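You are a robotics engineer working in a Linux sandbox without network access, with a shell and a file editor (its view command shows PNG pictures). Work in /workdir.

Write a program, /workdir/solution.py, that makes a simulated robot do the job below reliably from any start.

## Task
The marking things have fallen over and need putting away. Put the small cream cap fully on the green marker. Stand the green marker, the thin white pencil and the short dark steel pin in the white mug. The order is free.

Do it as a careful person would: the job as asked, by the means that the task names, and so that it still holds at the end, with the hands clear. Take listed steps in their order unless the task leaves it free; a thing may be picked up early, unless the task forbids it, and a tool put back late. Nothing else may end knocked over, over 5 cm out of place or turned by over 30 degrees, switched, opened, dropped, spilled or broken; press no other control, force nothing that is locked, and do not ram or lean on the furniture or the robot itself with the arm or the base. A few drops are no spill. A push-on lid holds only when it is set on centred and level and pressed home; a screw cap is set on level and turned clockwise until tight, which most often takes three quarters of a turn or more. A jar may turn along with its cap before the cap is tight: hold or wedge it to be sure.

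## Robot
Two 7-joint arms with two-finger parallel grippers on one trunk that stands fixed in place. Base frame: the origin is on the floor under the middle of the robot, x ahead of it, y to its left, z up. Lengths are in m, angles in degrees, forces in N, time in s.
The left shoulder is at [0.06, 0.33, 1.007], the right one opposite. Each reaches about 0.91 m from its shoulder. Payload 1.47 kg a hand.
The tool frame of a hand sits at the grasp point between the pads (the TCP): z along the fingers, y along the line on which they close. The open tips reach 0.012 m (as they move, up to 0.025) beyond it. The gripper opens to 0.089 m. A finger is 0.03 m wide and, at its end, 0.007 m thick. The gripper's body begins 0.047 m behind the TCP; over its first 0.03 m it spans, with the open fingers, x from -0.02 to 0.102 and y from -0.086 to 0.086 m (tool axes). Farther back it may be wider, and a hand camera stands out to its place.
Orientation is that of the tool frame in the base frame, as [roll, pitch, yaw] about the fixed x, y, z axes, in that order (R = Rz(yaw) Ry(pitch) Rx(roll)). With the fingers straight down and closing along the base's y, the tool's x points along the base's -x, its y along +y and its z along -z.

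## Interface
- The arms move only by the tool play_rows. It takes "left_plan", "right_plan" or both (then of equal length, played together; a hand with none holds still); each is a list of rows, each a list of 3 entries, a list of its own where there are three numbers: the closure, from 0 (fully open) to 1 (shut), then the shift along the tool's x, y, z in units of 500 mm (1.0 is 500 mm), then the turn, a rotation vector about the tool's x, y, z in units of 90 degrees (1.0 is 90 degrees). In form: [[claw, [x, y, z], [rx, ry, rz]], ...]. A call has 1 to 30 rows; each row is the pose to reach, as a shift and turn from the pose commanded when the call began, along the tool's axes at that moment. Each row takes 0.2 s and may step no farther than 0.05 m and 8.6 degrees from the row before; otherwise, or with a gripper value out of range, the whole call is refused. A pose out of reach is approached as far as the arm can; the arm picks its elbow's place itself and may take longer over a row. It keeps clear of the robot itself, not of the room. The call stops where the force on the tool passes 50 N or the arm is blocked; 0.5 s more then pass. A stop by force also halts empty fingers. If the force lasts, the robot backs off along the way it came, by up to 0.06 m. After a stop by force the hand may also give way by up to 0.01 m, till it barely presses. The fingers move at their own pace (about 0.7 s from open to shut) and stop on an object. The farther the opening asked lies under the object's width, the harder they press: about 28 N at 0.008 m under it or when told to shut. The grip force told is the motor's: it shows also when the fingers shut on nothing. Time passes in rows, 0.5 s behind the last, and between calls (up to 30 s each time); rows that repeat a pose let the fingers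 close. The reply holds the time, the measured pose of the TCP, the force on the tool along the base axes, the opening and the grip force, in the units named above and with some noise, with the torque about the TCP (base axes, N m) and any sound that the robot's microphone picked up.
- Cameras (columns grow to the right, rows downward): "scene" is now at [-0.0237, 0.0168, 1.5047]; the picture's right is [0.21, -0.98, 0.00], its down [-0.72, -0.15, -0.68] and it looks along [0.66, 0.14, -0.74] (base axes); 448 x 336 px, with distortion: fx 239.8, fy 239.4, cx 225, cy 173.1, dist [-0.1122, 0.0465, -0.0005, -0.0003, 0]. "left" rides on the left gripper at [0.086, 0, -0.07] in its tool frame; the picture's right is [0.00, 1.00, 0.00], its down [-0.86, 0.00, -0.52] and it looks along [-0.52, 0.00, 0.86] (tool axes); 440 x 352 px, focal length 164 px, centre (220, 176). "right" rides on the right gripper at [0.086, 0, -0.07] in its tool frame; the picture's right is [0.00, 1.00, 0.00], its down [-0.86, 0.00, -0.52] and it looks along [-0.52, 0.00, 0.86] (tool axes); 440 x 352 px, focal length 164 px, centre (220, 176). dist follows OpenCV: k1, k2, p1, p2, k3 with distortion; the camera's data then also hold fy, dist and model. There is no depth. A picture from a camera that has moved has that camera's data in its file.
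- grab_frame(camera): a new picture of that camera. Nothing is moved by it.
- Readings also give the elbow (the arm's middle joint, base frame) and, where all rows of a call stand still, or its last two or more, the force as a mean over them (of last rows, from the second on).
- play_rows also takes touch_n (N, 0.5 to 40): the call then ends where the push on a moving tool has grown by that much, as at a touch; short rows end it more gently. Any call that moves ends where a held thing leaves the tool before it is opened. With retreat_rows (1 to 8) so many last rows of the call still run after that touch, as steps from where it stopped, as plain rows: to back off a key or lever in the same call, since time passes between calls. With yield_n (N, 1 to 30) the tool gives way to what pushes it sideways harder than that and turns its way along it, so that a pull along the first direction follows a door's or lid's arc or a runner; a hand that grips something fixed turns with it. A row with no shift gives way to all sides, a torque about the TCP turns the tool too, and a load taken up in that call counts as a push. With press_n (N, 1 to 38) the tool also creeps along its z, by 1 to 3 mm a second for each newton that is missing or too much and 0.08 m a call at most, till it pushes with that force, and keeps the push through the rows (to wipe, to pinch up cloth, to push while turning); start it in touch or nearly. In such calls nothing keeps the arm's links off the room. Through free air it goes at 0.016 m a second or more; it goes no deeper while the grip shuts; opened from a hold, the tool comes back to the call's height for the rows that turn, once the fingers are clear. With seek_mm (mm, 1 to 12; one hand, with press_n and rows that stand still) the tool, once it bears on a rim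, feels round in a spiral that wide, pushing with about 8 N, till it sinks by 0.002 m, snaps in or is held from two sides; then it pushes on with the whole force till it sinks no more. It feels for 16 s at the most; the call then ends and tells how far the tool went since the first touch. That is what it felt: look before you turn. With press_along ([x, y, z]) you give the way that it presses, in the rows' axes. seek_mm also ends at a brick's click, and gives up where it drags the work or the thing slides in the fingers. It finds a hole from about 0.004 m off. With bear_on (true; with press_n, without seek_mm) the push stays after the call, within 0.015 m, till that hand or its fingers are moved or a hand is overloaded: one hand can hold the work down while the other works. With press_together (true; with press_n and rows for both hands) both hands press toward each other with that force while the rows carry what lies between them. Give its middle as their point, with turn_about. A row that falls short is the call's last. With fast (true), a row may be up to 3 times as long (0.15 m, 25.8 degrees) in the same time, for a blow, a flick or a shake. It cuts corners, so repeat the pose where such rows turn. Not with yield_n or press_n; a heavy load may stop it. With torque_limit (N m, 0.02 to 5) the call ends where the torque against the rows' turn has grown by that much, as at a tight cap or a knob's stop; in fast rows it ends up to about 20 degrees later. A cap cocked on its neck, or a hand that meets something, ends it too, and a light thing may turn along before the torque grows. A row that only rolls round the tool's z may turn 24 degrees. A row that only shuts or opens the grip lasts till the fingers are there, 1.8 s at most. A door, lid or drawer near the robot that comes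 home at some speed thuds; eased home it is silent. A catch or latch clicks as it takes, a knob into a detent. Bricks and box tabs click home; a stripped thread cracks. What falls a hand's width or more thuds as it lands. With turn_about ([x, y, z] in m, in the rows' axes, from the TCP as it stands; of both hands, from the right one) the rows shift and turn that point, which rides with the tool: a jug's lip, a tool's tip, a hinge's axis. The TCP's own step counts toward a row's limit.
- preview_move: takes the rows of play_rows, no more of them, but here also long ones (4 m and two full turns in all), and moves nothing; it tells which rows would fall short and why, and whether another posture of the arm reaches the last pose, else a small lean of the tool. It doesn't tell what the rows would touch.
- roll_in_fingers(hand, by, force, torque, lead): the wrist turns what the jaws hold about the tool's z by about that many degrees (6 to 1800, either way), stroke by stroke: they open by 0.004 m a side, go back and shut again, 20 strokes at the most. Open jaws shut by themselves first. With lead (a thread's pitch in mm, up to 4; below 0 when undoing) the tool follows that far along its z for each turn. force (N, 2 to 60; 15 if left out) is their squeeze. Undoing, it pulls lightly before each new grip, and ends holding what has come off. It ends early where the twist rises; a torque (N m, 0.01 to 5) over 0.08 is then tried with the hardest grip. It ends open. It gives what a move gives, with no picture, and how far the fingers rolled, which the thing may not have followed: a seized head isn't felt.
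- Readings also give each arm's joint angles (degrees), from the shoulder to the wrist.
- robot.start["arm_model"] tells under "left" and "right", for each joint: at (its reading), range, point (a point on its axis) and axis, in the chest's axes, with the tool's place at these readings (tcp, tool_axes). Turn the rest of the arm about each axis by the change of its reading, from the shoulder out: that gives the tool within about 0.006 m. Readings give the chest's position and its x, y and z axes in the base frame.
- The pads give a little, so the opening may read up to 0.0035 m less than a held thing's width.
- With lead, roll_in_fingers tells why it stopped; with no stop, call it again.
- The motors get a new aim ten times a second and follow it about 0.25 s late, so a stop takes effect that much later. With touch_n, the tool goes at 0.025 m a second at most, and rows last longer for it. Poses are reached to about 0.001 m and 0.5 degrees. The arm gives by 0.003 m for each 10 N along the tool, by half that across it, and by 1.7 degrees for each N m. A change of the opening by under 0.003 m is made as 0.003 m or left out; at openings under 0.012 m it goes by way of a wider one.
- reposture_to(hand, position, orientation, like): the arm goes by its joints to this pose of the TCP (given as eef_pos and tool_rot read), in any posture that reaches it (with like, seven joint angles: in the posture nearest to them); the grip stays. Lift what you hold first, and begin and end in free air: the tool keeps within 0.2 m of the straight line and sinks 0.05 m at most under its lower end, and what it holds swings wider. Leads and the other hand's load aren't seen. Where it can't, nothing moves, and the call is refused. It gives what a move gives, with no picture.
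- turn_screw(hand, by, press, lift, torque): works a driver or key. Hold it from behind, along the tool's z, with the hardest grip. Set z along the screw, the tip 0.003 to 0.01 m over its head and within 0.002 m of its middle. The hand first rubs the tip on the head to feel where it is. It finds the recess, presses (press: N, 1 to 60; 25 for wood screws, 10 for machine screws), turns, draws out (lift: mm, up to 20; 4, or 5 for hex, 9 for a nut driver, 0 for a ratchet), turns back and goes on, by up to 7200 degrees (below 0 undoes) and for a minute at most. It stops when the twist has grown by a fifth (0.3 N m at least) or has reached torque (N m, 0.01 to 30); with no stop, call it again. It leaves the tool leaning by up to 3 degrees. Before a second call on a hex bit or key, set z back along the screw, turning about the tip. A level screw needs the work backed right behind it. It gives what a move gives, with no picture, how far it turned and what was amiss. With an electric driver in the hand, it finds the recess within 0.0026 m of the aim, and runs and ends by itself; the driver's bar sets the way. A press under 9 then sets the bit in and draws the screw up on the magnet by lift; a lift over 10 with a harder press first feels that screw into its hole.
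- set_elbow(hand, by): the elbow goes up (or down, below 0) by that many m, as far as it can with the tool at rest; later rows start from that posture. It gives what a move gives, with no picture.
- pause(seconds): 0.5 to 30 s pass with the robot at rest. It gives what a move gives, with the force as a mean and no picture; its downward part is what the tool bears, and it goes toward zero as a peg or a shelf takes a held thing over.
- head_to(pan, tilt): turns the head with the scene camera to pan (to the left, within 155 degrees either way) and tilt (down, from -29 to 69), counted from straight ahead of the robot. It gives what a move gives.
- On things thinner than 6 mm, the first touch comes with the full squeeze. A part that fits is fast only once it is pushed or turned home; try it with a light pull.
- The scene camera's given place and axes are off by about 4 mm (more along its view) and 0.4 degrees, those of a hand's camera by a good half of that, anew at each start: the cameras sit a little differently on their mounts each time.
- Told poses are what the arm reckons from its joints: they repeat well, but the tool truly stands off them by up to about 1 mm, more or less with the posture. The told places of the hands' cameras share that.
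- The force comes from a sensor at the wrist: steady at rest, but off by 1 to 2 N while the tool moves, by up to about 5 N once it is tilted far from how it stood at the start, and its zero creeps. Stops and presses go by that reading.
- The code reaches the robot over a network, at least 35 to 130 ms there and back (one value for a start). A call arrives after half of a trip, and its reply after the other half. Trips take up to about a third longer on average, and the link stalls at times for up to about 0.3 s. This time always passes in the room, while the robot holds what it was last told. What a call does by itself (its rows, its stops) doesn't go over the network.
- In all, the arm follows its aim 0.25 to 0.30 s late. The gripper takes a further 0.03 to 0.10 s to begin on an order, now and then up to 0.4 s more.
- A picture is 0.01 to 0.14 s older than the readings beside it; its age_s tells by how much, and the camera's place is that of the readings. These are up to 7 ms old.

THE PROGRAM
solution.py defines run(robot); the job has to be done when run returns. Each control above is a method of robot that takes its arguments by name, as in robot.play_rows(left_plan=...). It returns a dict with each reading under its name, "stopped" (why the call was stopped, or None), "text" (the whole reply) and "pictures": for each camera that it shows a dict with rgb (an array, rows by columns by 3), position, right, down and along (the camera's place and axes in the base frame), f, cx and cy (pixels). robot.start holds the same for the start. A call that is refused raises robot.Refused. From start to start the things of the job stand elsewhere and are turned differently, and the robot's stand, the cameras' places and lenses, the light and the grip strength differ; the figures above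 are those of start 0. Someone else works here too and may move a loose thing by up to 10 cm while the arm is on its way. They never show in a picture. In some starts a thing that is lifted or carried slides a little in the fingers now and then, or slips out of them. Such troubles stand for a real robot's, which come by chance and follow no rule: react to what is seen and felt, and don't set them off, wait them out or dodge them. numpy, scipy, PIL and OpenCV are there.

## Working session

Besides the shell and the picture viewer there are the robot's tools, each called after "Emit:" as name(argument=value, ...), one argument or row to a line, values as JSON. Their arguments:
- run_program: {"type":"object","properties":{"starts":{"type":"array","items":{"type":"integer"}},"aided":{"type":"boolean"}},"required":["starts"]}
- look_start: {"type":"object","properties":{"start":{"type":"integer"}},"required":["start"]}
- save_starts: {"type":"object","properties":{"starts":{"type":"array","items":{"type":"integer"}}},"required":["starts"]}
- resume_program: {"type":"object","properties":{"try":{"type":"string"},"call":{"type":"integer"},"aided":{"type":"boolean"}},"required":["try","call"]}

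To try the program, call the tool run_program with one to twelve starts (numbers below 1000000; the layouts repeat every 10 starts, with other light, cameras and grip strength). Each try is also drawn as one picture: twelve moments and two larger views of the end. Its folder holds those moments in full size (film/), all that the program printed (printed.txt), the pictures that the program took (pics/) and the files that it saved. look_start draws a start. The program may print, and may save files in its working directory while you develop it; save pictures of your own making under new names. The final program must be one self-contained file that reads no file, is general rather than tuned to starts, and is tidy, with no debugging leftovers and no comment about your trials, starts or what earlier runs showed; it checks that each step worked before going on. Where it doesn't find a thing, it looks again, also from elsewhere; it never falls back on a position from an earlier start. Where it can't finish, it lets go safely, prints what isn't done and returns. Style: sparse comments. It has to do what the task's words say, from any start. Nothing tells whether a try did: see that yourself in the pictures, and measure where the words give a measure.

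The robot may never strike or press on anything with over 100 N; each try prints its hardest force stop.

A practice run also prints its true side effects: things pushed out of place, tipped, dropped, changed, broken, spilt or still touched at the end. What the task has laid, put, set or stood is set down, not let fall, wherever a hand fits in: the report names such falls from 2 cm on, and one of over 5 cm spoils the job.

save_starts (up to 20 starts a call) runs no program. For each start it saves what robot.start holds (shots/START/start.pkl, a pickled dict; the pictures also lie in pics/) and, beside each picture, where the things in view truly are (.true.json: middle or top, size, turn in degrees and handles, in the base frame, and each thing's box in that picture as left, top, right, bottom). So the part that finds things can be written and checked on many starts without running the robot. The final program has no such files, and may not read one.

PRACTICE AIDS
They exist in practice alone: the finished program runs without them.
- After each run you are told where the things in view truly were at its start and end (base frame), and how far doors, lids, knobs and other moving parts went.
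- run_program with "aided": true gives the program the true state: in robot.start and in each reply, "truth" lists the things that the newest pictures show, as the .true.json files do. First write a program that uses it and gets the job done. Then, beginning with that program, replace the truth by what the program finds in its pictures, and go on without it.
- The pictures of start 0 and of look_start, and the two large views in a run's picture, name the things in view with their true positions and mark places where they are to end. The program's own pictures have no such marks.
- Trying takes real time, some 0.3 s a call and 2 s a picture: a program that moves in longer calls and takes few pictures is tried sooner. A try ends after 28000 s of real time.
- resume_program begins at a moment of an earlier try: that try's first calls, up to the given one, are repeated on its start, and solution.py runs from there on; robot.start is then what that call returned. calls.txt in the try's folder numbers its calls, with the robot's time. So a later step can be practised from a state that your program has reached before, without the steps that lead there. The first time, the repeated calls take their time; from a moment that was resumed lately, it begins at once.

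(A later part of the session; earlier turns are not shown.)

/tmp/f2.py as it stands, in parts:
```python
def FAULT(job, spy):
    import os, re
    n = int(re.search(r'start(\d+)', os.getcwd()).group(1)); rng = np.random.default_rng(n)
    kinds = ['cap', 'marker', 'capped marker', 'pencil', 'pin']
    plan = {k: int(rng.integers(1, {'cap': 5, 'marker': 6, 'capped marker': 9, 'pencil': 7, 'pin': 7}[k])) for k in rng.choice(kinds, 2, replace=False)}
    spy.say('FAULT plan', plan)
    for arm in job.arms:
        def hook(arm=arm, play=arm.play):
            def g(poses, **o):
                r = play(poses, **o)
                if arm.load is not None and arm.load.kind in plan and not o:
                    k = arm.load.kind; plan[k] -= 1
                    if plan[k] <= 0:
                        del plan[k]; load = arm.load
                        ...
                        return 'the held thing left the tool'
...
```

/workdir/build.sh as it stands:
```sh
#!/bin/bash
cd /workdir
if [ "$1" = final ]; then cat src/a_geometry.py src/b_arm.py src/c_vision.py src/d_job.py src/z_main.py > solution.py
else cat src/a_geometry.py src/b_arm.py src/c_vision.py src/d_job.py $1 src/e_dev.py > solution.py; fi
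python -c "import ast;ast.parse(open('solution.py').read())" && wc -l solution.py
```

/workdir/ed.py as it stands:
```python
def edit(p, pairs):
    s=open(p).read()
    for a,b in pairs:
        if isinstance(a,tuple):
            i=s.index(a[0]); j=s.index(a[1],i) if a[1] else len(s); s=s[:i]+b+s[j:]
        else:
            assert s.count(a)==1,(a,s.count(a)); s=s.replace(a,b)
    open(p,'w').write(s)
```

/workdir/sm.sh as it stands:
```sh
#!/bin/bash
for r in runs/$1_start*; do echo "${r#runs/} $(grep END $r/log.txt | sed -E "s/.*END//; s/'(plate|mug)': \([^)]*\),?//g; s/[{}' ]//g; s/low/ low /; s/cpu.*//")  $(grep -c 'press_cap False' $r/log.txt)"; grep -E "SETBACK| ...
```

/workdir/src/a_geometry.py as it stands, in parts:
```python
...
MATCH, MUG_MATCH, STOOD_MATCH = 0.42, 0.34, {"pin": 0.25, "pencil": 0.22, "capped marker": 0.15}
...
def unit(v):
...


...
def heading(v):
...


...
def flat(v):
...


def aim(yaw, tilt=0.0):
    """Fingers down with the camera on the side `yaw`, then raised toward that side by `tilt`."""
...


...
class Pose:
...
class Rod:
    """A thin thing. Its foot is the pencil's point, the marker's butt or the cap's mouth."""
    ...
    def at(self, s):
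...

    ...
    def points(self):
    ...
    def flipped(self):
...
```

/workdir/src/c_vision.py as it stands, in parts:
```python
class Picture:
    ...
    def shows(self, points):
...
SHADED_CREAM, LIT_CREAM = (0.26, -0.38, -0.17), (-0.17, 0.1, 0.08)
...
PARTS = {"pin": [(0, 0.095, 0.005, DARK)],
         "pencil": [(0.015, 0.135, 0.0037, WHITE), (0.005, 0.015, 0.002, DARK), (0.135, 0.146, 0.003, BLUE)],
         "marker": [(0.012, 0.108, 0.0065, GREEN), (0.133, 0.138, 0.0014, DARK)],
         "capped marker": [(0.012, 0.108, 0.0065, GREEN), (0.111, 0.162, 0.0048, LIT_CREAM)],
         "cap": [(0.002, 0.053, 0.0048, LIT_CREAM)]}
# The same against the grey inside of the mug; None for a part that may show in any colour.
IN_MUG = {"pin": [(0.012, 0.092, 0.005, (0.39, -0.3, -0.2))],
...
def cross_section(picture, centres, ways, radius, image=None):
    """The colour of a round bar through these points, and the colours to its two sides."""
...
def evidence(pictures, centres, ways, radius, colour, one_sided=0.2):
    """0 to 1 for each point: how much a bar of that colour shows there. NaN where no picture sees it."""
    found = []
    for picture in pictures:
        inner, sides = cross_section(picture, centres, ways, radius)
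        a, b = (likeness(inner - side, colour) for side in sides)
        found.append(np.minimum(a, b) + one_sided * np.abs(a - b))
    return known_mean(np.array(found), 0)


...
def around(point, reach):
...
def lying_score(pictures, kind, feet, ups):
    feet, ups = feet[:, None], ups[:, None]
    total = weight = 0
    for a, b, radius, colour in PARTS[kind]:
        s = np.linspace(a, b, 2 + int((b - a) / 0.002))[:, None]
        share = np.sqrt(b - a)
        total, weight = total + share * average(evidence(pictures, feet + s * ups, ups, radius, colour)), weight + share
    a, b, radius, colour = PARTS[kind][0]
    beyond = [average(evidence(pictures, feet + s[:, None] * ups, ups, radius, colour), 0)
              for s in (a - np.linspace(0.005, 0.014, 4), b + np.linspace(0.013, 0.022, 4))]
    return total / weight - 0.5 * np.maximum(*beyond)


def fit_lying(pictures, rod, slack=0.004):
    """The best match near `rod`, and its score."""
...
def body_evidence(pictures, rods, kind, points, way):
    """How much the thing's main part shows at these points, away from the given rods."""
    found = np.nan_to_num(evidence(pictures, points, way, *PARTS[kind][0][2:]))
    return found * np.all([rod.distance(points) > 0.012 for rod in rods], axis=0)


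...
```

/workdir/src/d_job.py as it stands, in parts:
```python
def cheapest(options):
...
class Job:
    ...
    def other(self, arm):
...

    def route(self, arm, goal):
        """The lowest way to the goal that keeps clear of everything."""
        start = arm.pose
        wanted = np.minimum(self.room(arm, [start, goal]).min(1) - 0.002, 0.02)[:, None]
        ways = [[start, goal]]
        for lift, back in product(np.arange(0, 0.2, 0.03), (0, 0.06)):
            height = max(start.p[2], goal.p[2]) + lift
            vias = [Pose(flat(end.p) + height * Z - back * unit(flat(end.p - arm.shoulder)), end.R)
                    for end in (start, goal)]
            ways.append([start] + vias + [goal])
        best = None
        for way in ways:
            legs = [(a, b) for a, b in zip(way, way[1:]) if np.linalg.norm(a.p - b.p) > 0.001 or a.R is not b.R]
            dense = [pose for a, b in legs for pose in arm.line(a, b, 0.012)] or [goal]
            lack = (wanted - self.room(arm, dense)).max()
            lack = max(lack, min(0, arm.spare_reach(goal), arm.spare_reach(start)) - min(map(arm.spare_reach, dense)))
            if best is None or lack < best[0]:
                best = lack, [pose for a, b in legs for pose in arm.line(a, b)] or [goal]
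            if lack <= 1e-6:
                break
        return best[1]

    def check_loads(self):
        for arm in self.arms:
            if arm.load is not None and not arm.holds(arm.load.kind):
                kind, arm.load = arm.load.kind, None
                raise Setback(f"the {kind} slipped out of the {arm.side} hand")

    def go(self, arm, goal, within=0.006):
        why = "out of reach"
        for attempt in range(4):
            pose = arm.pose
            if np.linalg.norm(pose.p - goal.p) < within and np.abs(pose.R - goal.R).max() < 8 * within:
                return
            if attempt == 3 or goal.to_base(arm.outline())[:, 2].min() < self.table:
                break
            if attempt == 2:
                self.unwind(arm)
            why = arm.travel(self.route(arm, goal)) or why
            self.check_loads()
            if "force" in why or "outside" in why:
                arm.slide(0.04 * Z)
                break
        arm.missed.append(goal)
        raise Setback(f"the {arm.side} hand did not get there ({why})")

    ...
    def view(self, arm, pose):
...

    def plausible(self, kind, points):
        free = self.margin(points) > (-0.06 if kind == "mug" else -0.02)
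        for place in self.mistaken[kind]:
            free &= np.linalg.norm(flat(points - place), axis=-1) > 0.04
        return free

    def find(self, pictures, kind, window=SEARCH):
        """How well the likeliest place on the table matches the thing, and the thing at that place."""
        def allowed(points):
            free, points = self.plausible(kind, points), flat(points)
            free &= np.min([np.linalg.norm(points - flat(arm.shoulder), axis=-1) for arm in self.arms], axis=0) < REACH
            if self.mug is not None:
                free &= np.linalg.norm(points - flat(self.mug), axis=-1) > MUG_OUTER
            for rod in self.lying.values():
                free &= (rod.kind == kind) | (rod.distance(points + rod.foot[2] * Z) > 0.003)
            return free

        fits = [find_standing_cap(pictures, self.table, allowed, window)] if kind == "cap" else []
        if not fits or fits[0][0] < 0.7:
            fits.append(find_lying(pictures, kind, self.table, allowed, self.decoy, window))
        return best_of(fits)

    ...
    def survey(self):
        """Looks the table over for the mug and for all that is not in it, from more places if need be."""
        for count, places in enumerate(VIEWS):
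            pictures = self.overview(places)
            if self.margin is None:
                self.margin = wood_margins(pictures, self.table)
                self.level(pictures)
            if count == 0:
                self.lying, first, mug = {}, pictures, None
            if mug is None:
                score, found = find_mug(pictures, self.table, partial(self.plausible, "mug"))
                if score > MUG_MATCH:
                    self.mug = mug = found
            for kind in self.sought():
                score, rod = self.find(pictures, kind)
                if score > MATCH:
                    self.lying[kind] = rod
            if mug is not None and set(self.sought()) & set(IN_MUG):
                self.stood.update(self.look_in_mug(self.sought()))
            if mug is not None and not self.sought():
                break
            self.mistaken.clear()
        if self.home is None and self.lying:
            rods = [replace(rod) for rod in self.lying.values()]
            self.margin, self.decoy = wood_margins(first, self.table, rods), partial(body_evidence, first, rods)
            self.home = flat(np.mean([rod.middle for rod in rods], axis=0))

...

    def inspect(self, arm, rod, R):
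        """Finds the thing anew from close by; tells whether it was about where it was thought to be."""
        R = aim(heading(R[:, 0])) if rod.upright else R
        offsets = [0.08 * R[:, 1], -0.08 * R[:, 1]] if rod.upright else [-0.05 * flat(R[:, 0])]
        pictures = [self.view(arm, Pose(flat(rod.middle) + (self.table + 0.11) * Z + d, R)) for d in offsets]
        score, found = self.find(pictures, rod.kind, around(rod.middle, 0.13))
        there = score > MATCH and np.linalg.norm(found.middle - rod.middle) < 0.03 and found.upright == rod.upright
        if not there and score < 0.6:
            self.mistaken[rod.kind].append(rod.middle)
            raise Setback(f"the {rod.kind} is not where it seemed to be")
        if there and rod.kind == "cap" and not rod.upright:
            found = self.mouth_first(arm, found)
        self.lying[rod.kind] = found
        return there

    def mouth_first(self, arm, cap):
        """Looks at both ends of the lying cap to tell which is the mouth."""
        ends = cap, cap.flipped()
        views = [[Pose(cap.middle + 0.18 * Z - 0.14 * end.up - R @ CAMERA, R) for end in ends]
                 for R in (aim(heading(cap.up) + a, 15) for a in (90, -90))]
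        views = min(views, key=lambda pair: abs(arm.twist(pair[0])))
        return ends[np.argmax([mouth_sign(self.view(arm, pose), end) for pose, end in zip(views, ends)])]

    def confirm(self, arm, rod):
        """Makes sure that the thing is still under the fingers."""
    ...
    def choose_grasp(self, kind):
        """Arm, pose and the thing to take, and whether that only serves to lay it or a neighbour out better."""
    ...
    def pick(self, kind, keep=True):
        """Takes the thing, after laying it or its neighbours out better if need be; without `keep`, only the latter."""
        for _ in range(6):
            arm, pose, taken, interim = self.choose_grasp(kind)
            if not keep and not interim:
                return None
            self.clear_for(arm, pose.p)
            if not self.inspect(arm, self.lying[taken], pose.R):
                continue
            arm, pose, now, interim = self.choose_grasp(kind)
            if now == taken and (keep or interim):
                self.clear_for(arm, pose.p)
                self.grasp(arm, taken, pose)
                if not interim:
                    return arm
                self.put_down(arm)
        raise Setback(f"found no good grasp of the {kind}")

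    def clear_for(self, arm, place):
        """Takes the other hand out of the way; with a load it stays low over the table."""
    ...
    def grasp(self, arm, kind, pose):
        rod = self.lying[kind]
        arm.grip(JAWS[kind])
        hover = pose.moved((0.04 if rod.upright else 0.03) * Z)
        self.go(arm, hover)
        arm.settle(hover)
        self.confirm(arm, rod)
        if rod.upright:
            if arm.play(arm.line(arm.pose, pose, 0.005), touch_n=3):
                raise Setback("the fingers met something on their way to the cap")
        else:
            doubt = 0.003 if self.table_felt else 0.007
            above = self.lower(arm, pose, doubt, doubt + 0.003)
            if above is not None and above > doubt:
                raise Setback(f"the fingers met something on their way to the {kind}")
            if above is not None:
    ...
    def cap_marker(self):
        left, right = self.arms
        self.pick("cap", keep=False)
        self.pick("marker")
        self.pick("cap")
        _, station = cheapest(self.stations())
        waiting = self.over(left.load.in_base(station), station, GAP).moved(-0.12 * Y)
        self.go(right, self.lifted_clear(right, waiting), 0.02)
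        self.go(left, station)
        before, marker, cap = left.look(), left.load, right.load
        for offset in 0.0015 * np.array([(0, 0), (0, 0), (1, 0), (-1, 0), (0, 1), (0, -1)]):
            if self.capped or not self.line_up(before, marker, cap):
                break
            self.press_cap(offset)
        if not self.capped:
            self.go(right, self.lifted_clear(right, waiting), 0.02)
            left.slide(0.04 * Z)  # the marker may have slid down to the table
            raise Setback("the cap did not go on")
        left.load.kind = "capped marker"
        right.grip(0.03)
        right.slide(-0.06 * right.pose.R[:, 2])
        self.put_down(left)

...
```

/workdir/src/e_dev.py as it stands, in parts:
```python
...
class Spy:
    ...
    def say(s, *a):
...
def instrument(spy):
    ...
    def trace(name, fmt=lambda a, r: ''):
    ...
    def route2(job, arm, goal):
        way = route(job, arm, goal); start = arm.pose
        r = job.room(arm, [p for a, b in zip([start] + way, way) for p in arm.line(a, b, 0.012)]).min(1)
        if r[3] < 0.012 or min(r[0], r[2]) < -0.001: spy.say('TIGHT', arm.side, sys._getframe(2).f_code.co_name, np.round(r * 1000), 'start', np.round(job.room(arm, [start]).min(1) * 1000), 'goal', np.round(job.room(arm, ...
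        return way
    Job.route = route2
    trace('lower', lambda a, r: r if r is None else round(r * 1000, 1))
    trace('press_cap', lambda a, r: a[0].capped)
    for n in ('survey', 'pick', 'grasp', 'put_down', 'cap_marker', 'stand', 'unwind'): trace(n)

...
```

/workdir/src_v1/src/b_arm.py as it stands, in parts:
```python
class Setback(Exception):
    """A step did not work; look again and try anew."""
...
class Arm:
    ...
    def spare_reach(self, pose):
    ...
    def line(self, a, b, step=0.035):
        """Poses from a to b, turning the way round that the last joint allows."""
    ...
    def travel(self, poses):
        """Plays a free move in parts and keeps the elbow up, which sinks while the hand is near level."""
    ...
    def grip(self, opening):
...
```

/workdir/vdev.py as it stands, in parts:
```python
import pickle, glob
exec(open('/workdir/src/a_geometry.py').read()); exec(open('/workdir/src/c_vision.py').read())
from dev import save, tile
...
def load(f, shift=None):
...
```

```bash
cat /tmp/bash_jobs.1000/eff5e12e7314/stdout /tmp/bash_jobs.1000/eff5e12e7314/stderr
```

```text
031_start57/p013_ 0.871  74/ 23  78/ 38	031_start57/p013_ 0.871  81/ 23  84/ 17
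031_start60/p014_ 0.87  70/ 24  75/ 32	031_start60/p014_ 0.87  76/ 23  79/ 15
034_start65/p016_ 0.871  81/ 35  83/ 30	034_start65/p016_ 0.871  84/ 33  83/ 17
034_start65/p061_ 0.87  45/ 25  57/ 29	034_start65/p061_ 0.87  58/ 25  60/ 17
040_start51/p029_ 0.871  48/ 24  57/ 40	040_start51/p029_ 0.871  60/ 30  67/ 17
040_start51/p100_ 0.87  45/ 34  58/ 38	040_start51/p100_ 0.87  62/ 28  68/ 30
040_start65/p018_ 0.87  72/ 31  76/ 31	040_start65/p018_ 0.87  77/ 22  77/ 33
040_start69/p016_ 0.87  55/ 19  64/ 34	040_start69/p016_ 0.87  64/ 41  64/ 26
040_start69/p026_ 0.87  58/ 35  67/ 28	040_start69/p026_ 0.87  68/ 21  69/ 27
049_start220/p010 0.866  68/ 21  74/ 37	049_start220/p010 0.866  77/ 30  82/ 20
049_start221/p010 0.87  52/ 24  62/ 38	049_start221/p010 0.87  64/ 26  67/ 23
049_start222/p043 0.87  57/ 43  62/ 31	049_start222/p043 0.87  67/ 30  70/ 28
049_start223/p010 0.868  73/ 27  78/ 36	049_start223/p010 0.868  79/ 26  79/ 20
049_start225/p010 0.868  53/ 20  62/ 36	049_start225/p010 0.868  65/ 28  71/ 21
049_start226/p010 0.867  69/ 18  75/ 36	049_start226/p010 0.867  76/ 29  77/ 23
049_start227/p010 0.869  63/ 24  70/ 37	049_start227/p010 0.869  70/ 30  73/ 46
049_start227/p027 0.87  58/ 24  65/ 38	049_start227/p027 0.87  72/ 30  79/ 32
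049_start228/p010 0.869  73/ 34  77/ 39	049_start228/p010 0.869  80/ 33  82/ 28
049_start229/p075 0.87  67/ 30  72/ 39	049_start229/p075 0.87  73/ 34  74/ 27
050_start231/p010 0.866  24/ 24  43/ 37	050_start231/p010 0.866  36/ 29  35/ 28
050_start231/p105 0.869  50/ 22  61/ 40	050_start231/p105 0.869  62/ 30  67/ 29
050_start232/p010 0.87  77/ 19  81/ 38	050_start232/p010 0.87  83/ 27  83/ 19
050_start233/p010 0.868  66/ 23  73/ 37	050_start233/p010 0.868  75/ 29  77/ 22
050_start233/p029 0.87  79/ 25  82/ 39	050_start233/p029 0.87  82/ 28  81/ 29
050_start235/p010 0.864  74/  8  78/ 18	050_start235/p010 0.864  80/ 36  83/ 33
050_start236/p010 0.868  64/ 17  71/ 35	050_start236/p010 0.868  75/ 26  77/ 30
050_start237/p010 0.866  52/ 21  64/ 39	050_start237/p010 0.866  63/ 31  62/ 33
050_start238/p045 0.87  67/ 23  72/ 38	050_start238/p045 0.87  75/ 27  78/ 28
050_start238/p059 0.87  56/ 28  60/ 38	050_start238/p059 0.87  64/ 28  65/ 27
050_start239/p010 0.869  35/ 42  49/ 51	050_start239/p010 0.869  47/ 43  47/ 22
base [0.25 0.36 0.45 0.46 0.48] [0.35 0.35 0.35 0.42 0.44] [-0.06  0.    0.11  0.14  0.2 ]	top [0.37 0.47 0.58 0.6  0.62] [0.34 0.35 0.37 0.42 0.43] [0.04 0.07 0.22 0.29 0.32]
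os4 [0.43 0.5  0.58 0.58 0.59] [0.4  0.4  0.4  0.41 0.51] [-0.01  0.06  0.17  0.2   0.21]	top2 [0.35 0.48 0.61 0.62 0.64] [0.32 0.33 0.34 0.34 0.47] [0.07 0.26 0.27 0.29 0.38]
```

```bash
cd /workdir && cat > /tmp/cm.py <<'E'
import sys
sys.path.insert(0,'/workdir')
from vdev import *
res=[]
for run in sorted(glob.glob('runs/041_start*')+glob.glob('runs/039_start*')):
    for f in sorted(glob.glob(run+'/p*_inspect.pkl')+glob.glob(run+'/p*_confirm.pkl')):
        d=pickle.load(open(f,'rb'))
        if 'capped marker' not in d['rods']: continue
        d=load(f); rod=Rod('capped marker',*d['rods']['capped marker'])
        if np.linalg.norm(flat(rod.middle-d['P'].eye))>0.1 or not d['P'].shows(rod.points()): continue
        near=min(d['rods'],key=lambda k:np.linalg.norm(flat(Rod(k,*d['rods'][k]).middle-d['P'].eye)))
        if near!='capped marker': continue
        s,r=fit_lying([d['P']],rod,0.012); c=np.array(d['truth']['timber marker']['centre']); e=r.at(0.0705)-c
        if np.linalg.norm(e)>0.02: continue
        res.append((f.endswith('inspect.pkl'),s,e@r.up*1000,e@np.cross(Z,r.up)*1000))
a=np.array(res)
for k in (1,0):
    b=a[a[:,0]==k]; print(len(b),'score',b[:,1].min().round(2),b[:,1].mean().round(2),'along',b[:,2].mean().round(1),b[:,2].std().round(1),'side',b[:,3].mean().round(1),b[:,3].std().round(1))
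E
python /tmp/cm.py
python - <<'E'
from ed import edit
edit('src/c_vision.py', [
("(0.111, 0.162, 0.0048, LIT_CREAM)", "(0.111, 0.162, 0.003, LIT_CREAM)"),
("(0.002, 0.053, 0.0048, LIT_CREAM)", "(0.002, 0.053, 0.003, LIT_CREAM)"),
("""    found = []
    for picture in pictures:
        inner, sides = cross_section(picture, centres, ways, radius)
""", """    found, ridge = [], 0.004 * Z * (colour is LIT_CREAM)  # cream is lighter than the wood only along its top
    for picture in pictures:
        inner, sides = cross_section(picture, centres + ridge, ways, radius)
"""),
])
E
python /tmp/cm.py
```

```text
14 score 0.71 0.84 along -2.1 0.9 side 0.4 0.8
4 score 0.81 0.85 along -2.3 2.9 side 0.2 0.9
14 score 0.53 0.8 along -3.7 2.8 side 0.2 0.8
4 score 0.78 0.8 along -2.7 3.2 side 0.0 0.9
```

```bash
cd /workdir && python - <<'E'
from ed import edit
edit('src/c_vision.py', [
("(0.111, 0.162, 0.003, LIT_CREAM)", "(0.111, 0.162, 0.0048, LIT_CREAM)"),
("""    found, ridge = [], 0.004 * Z * (colour is LIT_CREAM)  # cream is lighter than the wood only along its top
    for picture in pictures:
        inner, sides = cross_section(picture, centres + ridge, ways, radius)
""", """    found = []
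    for picture in pictures:
        inner, sides = cross_section(picture, centres, ways, radius)
"""),
("""# The same against the grey""", """RIDGE = {"cap": 0.004 * Z}  # it is lighter than the wood only along its top
# The same against the grey"""),
("    feet, ups = feet[:, None], ups[:, None]\n    total", "    feet, ups = feet[:, None] + RIDGE.get(kind, 0), ups[:, None]\n    total"),
("np.nan_to_num(evidence(pictures, points, way, *PARTS[kind][0][2:]))", "np.nan_to_num(evidence(pictures, points + RIDGE.get(kind, 0), way, *PARTS[kind][0][2:]))"),
("# The same against the grey inside of the mug;", "# The parts against the grey inside of the mug;"),
])
edit('src/d_job.py', [
(("    def plausible(", "    def find("), '''    def plausible(self, kind, points):
        """On the bare table, and not where the thing was sought in vain more than once."""
        mistakes = sum(np.linalg.norm(flat(points - place), axis=-1) < 0.04 for place in self.mistaken[kind])
        return (self.margin(points) > (-0.06 if kind == "mug" else -0.02)) & (mistakes < 2)

'''),
("""                break
            self.mistaken.clear()
""", """                break
        else:
            self.mistaken.clear()
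"""),
(("    def inspect(", "    def mouth_first("), '''    def inspect(self, arm, rod, R):
        """Finds the thing anew from close by; tells whether it was about where it was thought to be."""
        R = aim(heading(R[:, 0])) if rod.upright else R
        offsets = [0.08 * R[:, 1], -0.08 * R[:, 1]] if rod.upright else [-0.05 * flat(R[:, 0])]
        pictures = [self.view(arm, Pose(flat(rod.middle) + (self.table + 0.11) * Z + d, R)) for d in offsets]
        score, found = self.find(pictures, rod.kind, around(rod.middle, 0.13))
        there = score > MATCH and np.linalg.norm(found.middle - rod.middle) < 0.03 and found.upright == rod.upright
        if not there and score < 0.6:
            self.mistaken[rod.kind].append(rod.middle)
            raise Setback(f"the {rod.kind} is not where it seemed to be")
        if rod.kind == "cap" and not found.upright:
            if self.other(arm).load is None:
                found = self.mouth_first(arm, found)
            elif not there or abs(found.up @ rod.up) < 0.7:
                raise Setback("the cap has moved")
            elif found.up @ rod.up < 0:
                found = found.flipped()
        self.lying[rod.kind] = found
        return there

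'''),
("""            if not keep and not interim:
                return None
            self.clear_for(arm, pose.p)
            if not self.inspect(arm, self.lying[taken], pose.R):
                continue
            arm, pose, now, interim = self.choose_grasp(kind)
            if now == taken and (keep or interim):
""", """            self.clear_for(arm, pose.p)
            if not self.inspect(arm, self.lying[taken], pose.R):
                continue
            arm, pose, now, interim = self.choose_grasp(kind)
            if now == taken and not keep and not interim:
                return None
            if now == taken:
"""),
("""        self.pick("cap", keep=False)
""", """        if not self.lying["cap"].upright or self.choose_grasp("cap")[-1]:  # this needs room for both hands
            self.pick("cap", keep=False)
"""),
("""            self.confirm(arm, rod)
        arm.grip(0)""", """            if kind != "cap":  # it is too faint in the fingers' shade
                self.confirm(arm, rod)
        arm.grip(0)"""),
])
E
./build.sh /tmp/none.py
```

```text
1559 solution.py
```

Emit:
run_program(
  starts=[240,241,242,243,244,245,246,247,248,249],
  aided=true,
)

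```text
start 240: the program ran to its end; ended at 392 s after 233 calls; force stops 0; side effects: none; picture: runs/051_start240/film.png
truly, at the start (base frame, m): timber marker middle [0.521, 0.159, 0.876], turned -90.0 degrees; water mug middle [0.679, -0.086, 0.91], turned -147.0 degrees; mechanical pencil middle [0.493, 0.039, 0.874], turned -90.0 degrees; steel pin middle [0.498, -0.06, 0.875], turned -90.0 degrees; marker cap middle [0.53, -0.131, 0.897], turned -90.0 degrees
truly, at the end (base frame, m): timber marker middle [0.724, -0.011, 0.945], turned -23.0 degrees; water mug middle [0.681, -0.027, 0.91], turned -151.0 degrees; mechanical pencil middle [0.686, 0.013, 0.947], turned -28.0 degrees; steel pin middle [0.707, 0.001, 0.921], turned 166.0 degrees; pale end board middle [0.683, 0.385, 0.879], turned -128.0 degrees
the mug is not where it was; looking again

start 241: the program ran to its end; ended at 351 s after 211 calls; force stops 0; side effects: none; picture: runs/051_start241/film.png
truly, at the start (base frame, m): timber marker middle [0.571, 0.209, 0.876], turned -90.0 degrees; water mug middle [0.734, -0.041, 0.91], turned -142.0 degrees; mechanical pencil middle [0.543, 0.089, 0.874], turned -90.0 degrees; steel pin middle [0.547, -0.01, 0.875], turned -90.0 degrees; marker cap middle [0.58, -0.081, 0.897], turned -90.0 degrees
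truly, at the end (base frame, m): timber marker middle [0.731, -0.059, 0.945], turned -166.0 degrees; water mug middle [0.735, -0.042, 0.91], turned -142.0 degrees; mechanical pencil middle [0.763, -0.062, 0.946], turned -145.0 degrees; steel pin middle [0.758, -0.012, 0.921], turned -45.0 degrees; pale end board middle [0.733, 0.435, 0.879], turned -128.0 degrees; marker cap middle [0.725, -0.066, 1.01], turned -156.0 degrees
the marker has moved; looking again

start 242: the program ran to its end; ended at 279 s after 182 calls; force stops 0; side effects: none; picture: runs/051_start242/film.png
truly, at the start (base frame, m): timber marker middle [0.521, 0.109, 0.876], turned -90.0 degrees; water mug middle [0.691, 0.088, 0.91], turned 169.0 degrees; mechanical pencil middle [0.493, -0.011, 0.874], turned -90.0 degrees; steel pin middle [0.497, -0.11, 0.875], turned -90.0 degrees; marker cap middle [0.53, -0.181, 0.897], turned -90.0 degrees
truly, at the end (base frame, m): timber marker middle [0.698, 0.054, 0.945], turned -137.0 degrees; water mug middle [0.693, 0.086, 0.91], turned 168.0 degrees; mechanical pencil middle [0.739, 0.074, 0.947], turned -138.0 degrees; steel pin middle [0.72, 0.063, 0.921], turned -164.0 degrees; pale end board middle [0.683, 0.335, 0.879], turned -128.0 degrees; marker cap middle [0.696, 0.046, 1.01], turned -147.0 degrees

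start 243: the program ran to its end; ended at 295 s after 190 calls; force stops 0; side effects: none; picture: runs/051_start243/film.png
truly, at the start (base frame, m): timber marker middle [0.571, 0.209, 0.876], turned -90.0 degrees; water mug middle [0.723, 0.044, 0.91], turned 83.0 degrees; mechanical pencil middle [0.543, 0.089, 0.874], turned -90.0 degrees; steel pin middle [0.547, -0.01, 0.875], turned -90.0 degrees; marker cap middle [0.58, -0.081, 0.897], turned -90.0 degrees
truly, at the end (base frame, m): timber marker middle [0.75, 0.015, 0.945], turned -131.0 degrees; water mug middle [0.722, 0.04, 0.91], turned 82.0 degrees; mechanical pencil middle [0.712, -0.007, 0.946], turned -150.0 degrees; steel pin middle [0.73, 0.003, 0.921], turned 43.0 degrees; pale end board middle [0.733, 0.435, 0.879], turned -128.0 degrees

start 244: the program ran to its end; ended at 614 s after 353 calls; force stops 0; side effects: none; picture: runs/051_start244/film.png
truly, at the start (base frame, m): timber marker middle [0.521, 0.159, 0.876], turned -90.0 degrees; water mug middle [0.687, -0.006, 0.91], turned -157.0 degrees; mechanical pencil middle [0.493, 0.039, 0.874], turned -90.0 degrees; steel pin middle [0.498, -0.06, 0.875], turned -90.0 degrees; marker cap middle [0.53, -0.131, 0.897], turned -90.0 degrees
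truly, at the end (base frame, m): timber marker middle [0.685, -0.028, 0.945], turned -143.0 degrees; water mug middle [0.687, -0.008, 0.91], turned -157.0 degrees; mechanical pencil middle [0.717, -0.031, 0.946], turned -145.0 degrees; steel pin middle [0.714, 0.018, 0.921], turned -47.0 degrees; pale end board middle [0.683, 0.385, 0.879], turned -128.0 degrees; marker cap middle [0.68, -0.035, 1.01], turned -155.0 degrees
the cap slipped out of the right hand; looking again
the cap slipped out of the right hand; looking again
the pin slipped out of the right hand; looking again

start 245: the program ran to its end; ended at 335 s after 191 calls; force stops 0; side effects: none; picture: runs/051_start245/film.png
truly, at the start (base frame, m): timber marker middle [0.471, 0.209, 0.876], turned -90.0 degrees; water mug middle [0.587, -0.067, 0.91], turned -50.0 degrees; mechanical pencil middle [0.443, 0.089, 0.874], turned -90.0 degrees; steel pin middle [0.447, -0.01, 0.875], turned -90.0 degrees; marker cap middle [0.48, -0.081, 0.897], turned -90.0 degrees
truly, at the end (base frame, m): timber marker middle [0.56, -0.082, 0.945], turned 166.0 degrees; water mug middle [0.587, -0.068, 0.91], turned -51.0 degrees; mechanical pencil middle [0.606, -0.073, 0.947], turned -158.0 degrees; steel pin middle [0.584, -0.079, 0.921], turned 123.0 degrees; pale end board middle [0.633, 0.435, 0.879], turned -128.0 degrees; marker cap middle [0.556, -0.089, 1.01], turned -135.0 degrees
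the pin has moved; looking again

start 246: the program ran to its end; ended at 312 s after 196 calls; force stops 0; side effects: none; picture: runs/051_start246/film.png
truly, at the start (base frame, m): timber marker middle [0.521, 0.159, 0.876], turned -90.0 degrees; water mug middle [0.659, -0.048, 0.91], turned 91.0 degrees; mechanical pencil middle [0.493, 0.039, 0.874], turned -90.0 degrees; steel pin middle [0.497, -0.06, 0.875], turned -90.0 degrees; marker cap middle [0.53, -0.131, 0.897], turned -90.0 degrees
truly, at the end (base frame, m): timber marker middle [0.633, -0.076, 0.945], turned -138.0 degrees; water mug middle [0.66, -0.046, 0.91], turned 90.0 degrees; mechanical pencil middle [0.676, -0.031, 0.946], turned -33.0 degrees; steel pin middle [0.671, -0.082, 0.921], turned 40.0 degrees; pale end board middle [0.683, 0.385, 0.879], turned -128.0 degrees; marker cap middle [0.625, -0.08, 1.01], turned -153.0 degrees

start 247: the program ran to its end; ended at 338 s after 209 calls; force stops 0; side effects: none; picture: runs/051_start247/film.png
truly, at the start (base frame, m): timber marker middle [0.571, 0.159, 0.876], turned -90.0 degrees; water mug middle [0.741, 0.015, 0.91], turned 37.0 degrees; mechanical pencil middle [0.543, 0.039, 0.874], turned -90.0 degrees; steel pin middle [0.547, -0.06, 0.875], turned -90.0 degrees; marker cap middle [0.58, -0.131, 0.897], turned -90.0 degrees
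truly, at the end (base frame, m): timber marker middle [0.732, -0.014, 0.931], turned 172.0 degrees; water mug middle [0.74, 0.01, 0.91], turned 39.0 degrees; mechanical pencil middle [0.744, 0.003, 0.928], turned 95.0 degrees; steel pin middle [0.738, 0.022, 0.921], turned -39.0 degrees; pale end board middle [0.733, 0.385, 0.879], turned -128.0 degrees

start 248: the program ran to its end; ended at 308 s after 179 calls; force stops 0; side effects: none; picture: runs/051_start248/film.png
truly, at the start (base frame, m): timber marker middle [0.521, 0.159, 0.876], turned -90.0 degrees; water mug middle [0.684, -0.114, 0.91], turned 117.0 degrees; mechanical pencil middle [0.493, 0.039, 0.874], turned -90.0 degrees; steel pin middle [0.497, -0.06, 0.875], turned -90.0 degrees; marker cap middle [0.53, -0.131, 0.897], turned -90.0 degrees
truly, at the end (base frame, m): timber marker middle [0.721, -0.124, 0.945], turned -27.0 degrees; water mug middle [0.684, -0.112, 0.91], turned 118.0 degrees; mechanical pencil middle [0.691, -0.091, 0.946], turned -33.0 degrees; steel pin middle [0.707, -0.108, 0.921], turned -55.0 degrees; pale end board middle [0.683, 0.385, 0.879], turned -128.0 degrees; marker cap middle [0.729, -0.125, 1.01], turned -42.0 degrees

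start 249: the program ran to its end; ended at 308 s after 196 calls; force stops 0; side effects: none; picture: runs/051_start249/film.png
truly, at the start (base frame, m): timber marker middle [0.521, 0.109, 0.876], turned -90.0 degrees; water mug middle [0.641, -0.198, 0.91], turned -14.0 degrees; mechanical pencil middle [0.493, -0.011, 0.874], turned -90.0 degrees; steel pin middle [0.498, -0.11, 0.875], turned -90.0 degrees; marker cap middle [0.53, -0.181, 0.897], turned -90.0 degrees
truly, at the end (base frame, m): timber marker middle [0.608, -0.189, 0.932], turned -72.0 degrees; water mug middle [0.641, -0.194, 0.91], turned -16.0 degrees; mechanical pencil middle [0.621, -0.168, 0.931], turned -35.0 degrees; steel pin middle [0.633, -0.213, 0.921], turned 30.0 degrees; marker cap middle [0.572, -0.207, 0.983], turned -4.0 degrees; pale end board middle [0.683, 0.335, 0.879], turned -128.0 degrees
```

```bash
cd /workdir && ./sm.sh 051; grep -h TIGHT runs/051_start*/log.txt | cut -d' ' -f3- | sort | awk '{print}' | cut -c1-130 | head -90; grep -v "find_lying find\|find_mug" runs/051_start244/log.txt | cut -c1-180 | sed -n '1,70p'
```

```text
051_start240 marker:(7,0.874),pencil:(7,0.873),pin:(162,0.873),cap:(7,0.981) low 1.0549  0
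     [103] SETBACK stand the mug is not where it was
051_start241 marker:(7,0.874),pencil:(8,0.874),pin:(18,0.874),cap:(7,0.981) low 1.1791  0
     [24] SETBACK grasp the marker has moved
051_start242 marker:(7,0.874),pencil:(7,0.873),pin:(18,0.874),cap:(7,0.981), low 1.1499  0
051_start243 marker:(7,0.874),pencil:(8,0.873),pin:(163,0.874),cap:(7,0.981) low 1.141  0
051_start244 marker:(7,0.874),pencil:(7,0.874),pin:(17,0.874),cap:(7,0.981), low 1.1892  1
     [40] SETBACK cap_marker the cap slipped out of the right hand
     [98] SETBACK cap_marker the cap slipped out of the right hand
     [228] SETBACK grasp the pin slipped out of the right hand
051_start245 marker:(7,0.874),pencil:(7,0.873),pin:(162,0.874),cap:(7,0.981) low 1.2458  0
     [77] SETBACK grasp the pin has moved
051_start246 marker:(7,0.874),pencil:(8,0.874),pin:(163,0.874),cap:(7,0.981) low 1.096  0
051_start247 marker:(41,0.872),pencil:(42,0.87),pin:(19,0.874),cap:(41,0.953) low 1.059  0
051_start248 marker:(7,0.874),pencil:(8,0.873),pin:(18,0.874),cap:(7,0.981) low 1.0399  0
051_start249 marker:(39,0.873),pencil:(39,0.871),pin:(162,0.874),cap:(39,0.956) low 1.0959  0
right line_up [ 36.  38. 103.   9.] start [ 38.  38. 103. 106.] goal [ 48.  45. 104.   9.]
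right line_up [ 39.  38. 103.   9.] start [112.  96. 103. 105.] goal [ 39.  38. 103.   9.]
right line_up [ 49.  45. 101.   9.] start [41. 40. 97. 23.] goal [ 71.  62. 108.   9.]
right line_up [ 52.  49. 103.   8.] start [ 45.  43. 100.  16.] goal [ 74.  68. 112.   9.]
right line_up [ 97. 103. 168.   9.] start [ 99. 103. 168. 118.] goal [119. 114. 168.   9.]
right line_up [ 98. 104. 168.   9.] start [110. 109. 169. 119.] goal [105. 106. 168.   9.]
right line_up [116. 112. 166.   8.] start [118. 112. 165.   6.] goal [116. 112. 167.   9.]
right line_up [116. 112. 167.   9.] start [148. 135. 167. 119.] goal [117. 112. 169.   9.]
right line_up [119. 114. 168.   9.] start [116. 113. 168.  11.] goal [119. 114. 168.   9.]
right line_up [132. 126. 168.   9.] start [141. 130. 168. 119.] goal [141. 136. 168.   9.]
right line_up [132. 128. 166.   9.] start [134. 130. 166.   8.] goal [132. 128. 167.   9.]
right line_up [133. 124. 168.   9.] start [196. 178. 168. 119.] goal [133. 124. 169.   9.]
right line_up [134. 128. 168.   9.] start [161. 146. 168. 118.] goal [134. 130. 168.   9.]
right line_up [135. 129. 167.   9.] start [137. 130. 167.   8.] goal [135. 129. 167.   9.]
right line_up [137. 131. 168.   9.] start [174. 157. 168. 118.] goal [137. 131. 168.   9.]
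right line_up [138. 127. 167.   9.] start [192. 182. 167. 118.] goal [138. 127. 168.   9.]
right line_up [157. 203. 167.   9.] start [156. 204. 166.   7.] goal [157. 203. 167.   9.]
right line_up [158. 204. 168.   9.] start [193. 294. 168. 119.] goal [158. 204. 168.   9.]
right line_up [42. 40. 98.  9.] start [ 74.  68. 113.  17.] goal [42. 40. 98.  9.]
right line_up [44. 43. 98.  2.] start [44. 43. 94. -4.] goal [ 45.  44. 102.   9.]
[18] find_standing_cap find n=6 0.89 err [ 0.6  2.4 -1. ] tilt 0 hd 0/0
[18] done survey 
[18] done choose_grasp cap right cap interim False cost 0.16 yaw 90
[18] done choose_grasp marker left marker interim False cost 0.17 yaw -0
[20] done choose_grasp marker left marker interim False cost 0.17 yaw -1
[23] fit_lying confirm marker 0.81 err [-3.  1. -1.] tilt 90 hd -1/0
[23] fit_lying confirm marker 0.81 err [-3.  1. -1.] tilt 90 hd -1/0
[25] done lower 1.1
[27] fit_lying confirm marker 0.84 err [-0.8  0.9  1.1] tilt 90 hd -1/0
[27] fit_lying confirm marker 0.84 err [-0.8  0.9  1.1] tilt 90 hd -1/0
[29] in hand timber marker left [ 2.6 -0.  19.5] model [ 2.3  0.  19.4] tilt 90 exp 90 op 0.0128
[29] done grasp 
[29] done pick 
[29] done choose_grasp cap right cap interim False cost 0.16 yaw 90
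[33] find_standing_cap find n=2 0.82 err [-0.6  2.3  1.1] tilt 0 hd 0/0
[33] done choose_grasp cap right cap interim False cost 0.16 yaw 90
[36] find_standing_cap confirm n=1 0.84 err [-0.4  4.6  1.1] tilt 0 hd 0/0
[39] in hand marker cap right [-1.6 -0.1 26.2] model [ 0.2  0.  25.7] tilt 0 exp 0 op 0.0148
[39] done grasp 
[39] done pick 
[40] heard None stop stopped in row 6 (right hand): the held thing left the tool; the commanded pose is now the measured one
[40] in hand marker cap right [ 18.6 -19.1 126.8] model [ 0.2  0.  25.7] tilt 90 exp 8 op 0.0
[40] SETBACK cap_marker the cap slipped out of the right hand
[45] done lower -0.1
[47] done put_down 
[64] find_standing_cap find n=6 0.24 err [80.1 91.5 21.1] tilt 90 hd 0/-102
[64] done survey 
[64] done choose_grasp cap right cap interim False cost 0.21 yaw 76
[66] find_standing_cap find n=1 0.25 err [74.4 59.2 21.1] tilt 90 hd 0/-102
[68] mouth_sign mouth_first 0.17 hd 78
[70] mouth_sign mouth_first -0.10 hd -102
[70] done choose_grasp cap right cap interim False cost 0.21 yaw 78
[70] done pick 
[70] done choose_grasp marker left marker interim False cost 0.18 yaw 0
[73] done choose_grasp marker left marker interim False cost 0.18 yaw -1
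[76] fit_lying confirm marker 0.87 err [-0.5  0.7  1.1] tilt 90 hd -0/0
[76] fit_lying confirm marker 0.87 err [-0.5  0.7  1.1] tilt 90 hd -0/0
[78] done lower -1.1
[80] fit_lying confirm marker 0.77 err [-2.5  1.1  1. ] tilt 90 hd 0/0
[80] fit_lying confirm marker 0.77 err [-2.5  1.1  1. ] tilt 90 hd 0/0
[82] done grasp 
[82] done pick 
[82] done choose_grasp cap right cap interim False cost 0.98 yaw 78
[85] find_standing_cap find n=1 0.31 err [74.6 60.1 21. ] tilt 90 hd 0/-102
[85] done choose_grasp cap right cap interim False cost 0.21 yaw 78
[89] fit_lying confirm cap 0.52 err [3.  1.8 0.5] tilt 90 hd 76/-102
[89] fit_lying confirm cap 0.52 err [3.  1.8 0.5] tilt 90 hd 76/-102
[91] done lower -1.4
[94] in hand marker cap right [-12.7  -0.3  18.2] model [-12.2   0.   18.9] tilt 90 exp 90 op 0.0152
[94] done grasp 
[94] done pick 
[97] TIGHT right line_up [ 39.  38. 103.   9.] start [112.  96. 103. 105.] goal [ 39.  38. 103.   9.]
[98] heard None stop stopped in row 4 (right hand): the held thing left the tool; the commanded pose is now the measured one
[98] in hand marker cap right [-126.    99.2    8.3] model [-12.2   0.   18.9] tilt 90 exp 60 op 0.0
[98] SETBACK cap_marker the cap slipped out of the right hand
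[103] done lower 0.3
[105] done put_down 
[122] find_standing_cap find n=6 0.26 err [252.2 115.7  19.6] tilt 90 hd 0/98
[122] done survey 
[122] done choose_grasp cap right cap interim False cost 0.27 yaw 14
[124] find_standing_cap find n=1 0.56 err [46.9 75.3 19.6] tilt 90 hd 0/98
[126] mouth_sign mouth_first 0.22 hd 14
[128] mouth_sign mouth_first -0.33 hd -166
[128] done choose_grasp cap right cap interim False cost 0.27 yaw 14
[128] done pick 
[128] done choose_grasp marker left marker interim False cost 0.18 yaw -0
[131] done choose_grasp marker left marker interim False cost 0.18 yaw -0
[135] fit_lying confirm marker 0.85 err [-1.   1.3  0.6] tilt 90 hd -1/0
[135] fit_lying confirm marker 0.85 err [-1.   1.3  0.6] tilt 90 hd -1/0
[137] done lower -0.6
```

```bash
cd /workdir && python - <<'E'
from ed import edit
edit('src/d_job.py', [
(("    def route(", "    def check_loads("), '''    def route(self, arm, goal):
        """The lowest way to the goal that keeps clear of everything; None if the other arm blocks it."""
        start = arm.pose
        ends = self.room(arm, [start, goal])
        wanted = np.minimum(ends.min(1) - 0.002, 0.02)[:, None]
        ways, options = [[start, goal]], []
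        for lift, back in product(np.arange(0, 0.2, 0.03), (0, 0.06)):
            height = max(start.p[2], goal.p[2]) + lift
            vias = [Pose(flat(end.p) + height * Z - back * unit(flat(end.p - arm.shoulder)), end.R)
                    for end in (start, goal)]
            ways.append([start] + vias + [goal])
        for way in ways:
            legs = [(a, b) for a, b in zip(way, way[1:]) if np.linalg.norm(a.p - b.p) > 0.001 or a.R is not b.R]
            dense = [pose for a, b in legs for pose in arm.line(a, b, 0.012)] or [goal]
            room = self.room(arm, dense)
            lack = min(0, arm.spare_reach(goal), arm.spare_reach(start)) - min(map(arm.spare_reach, dense))
            if room[3].min() > min(ends[3, 0], 0) - 0.02:
                options.append((max(lack, (wanted - room).max()), legs))
                if options[-1][0] <= 1e-6:
                    break
        if options:
            return [pose for a, b in cheapest(options)[1] for pose in arm.line(a, b)] or [goal]

'''),
("""            why = arm.travel(self.route(arm, goal)) or why
""", """            way = self.route(arm, goal)
            if way is None:
                why = "the other arm is in the way"
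                break
            why = arm.travel(way) or why
"""),
])
edit('src/e_dev.py', [("way = route(job, arm, goal); start = arm.pose\n", "way = route(job, arm, goal); start = arm.pose\n        if way is None: spy.say('BLOCKED', arm.side, sys._getframe(2).f_code.co_name, goal.p.round(3), job.other(arm).pose.p.round(3)); return way\n"),
("for n in ('survey', 'pick', 'grasp', 'put_down', 'cap_marker', 'stand', 'unwind'): trace(n)", "for n in ('survey', 'pick', 'grasp', 'put_down', 'cap_marker', 'stand'): trace(n)\n    trace('unwind', lambda a, r: f'{a[1].side} load {a[1].load and a[1].load.kind}')")])
E
./build.sh /tmp/f2.py
```

```text
1586 solution.py
```

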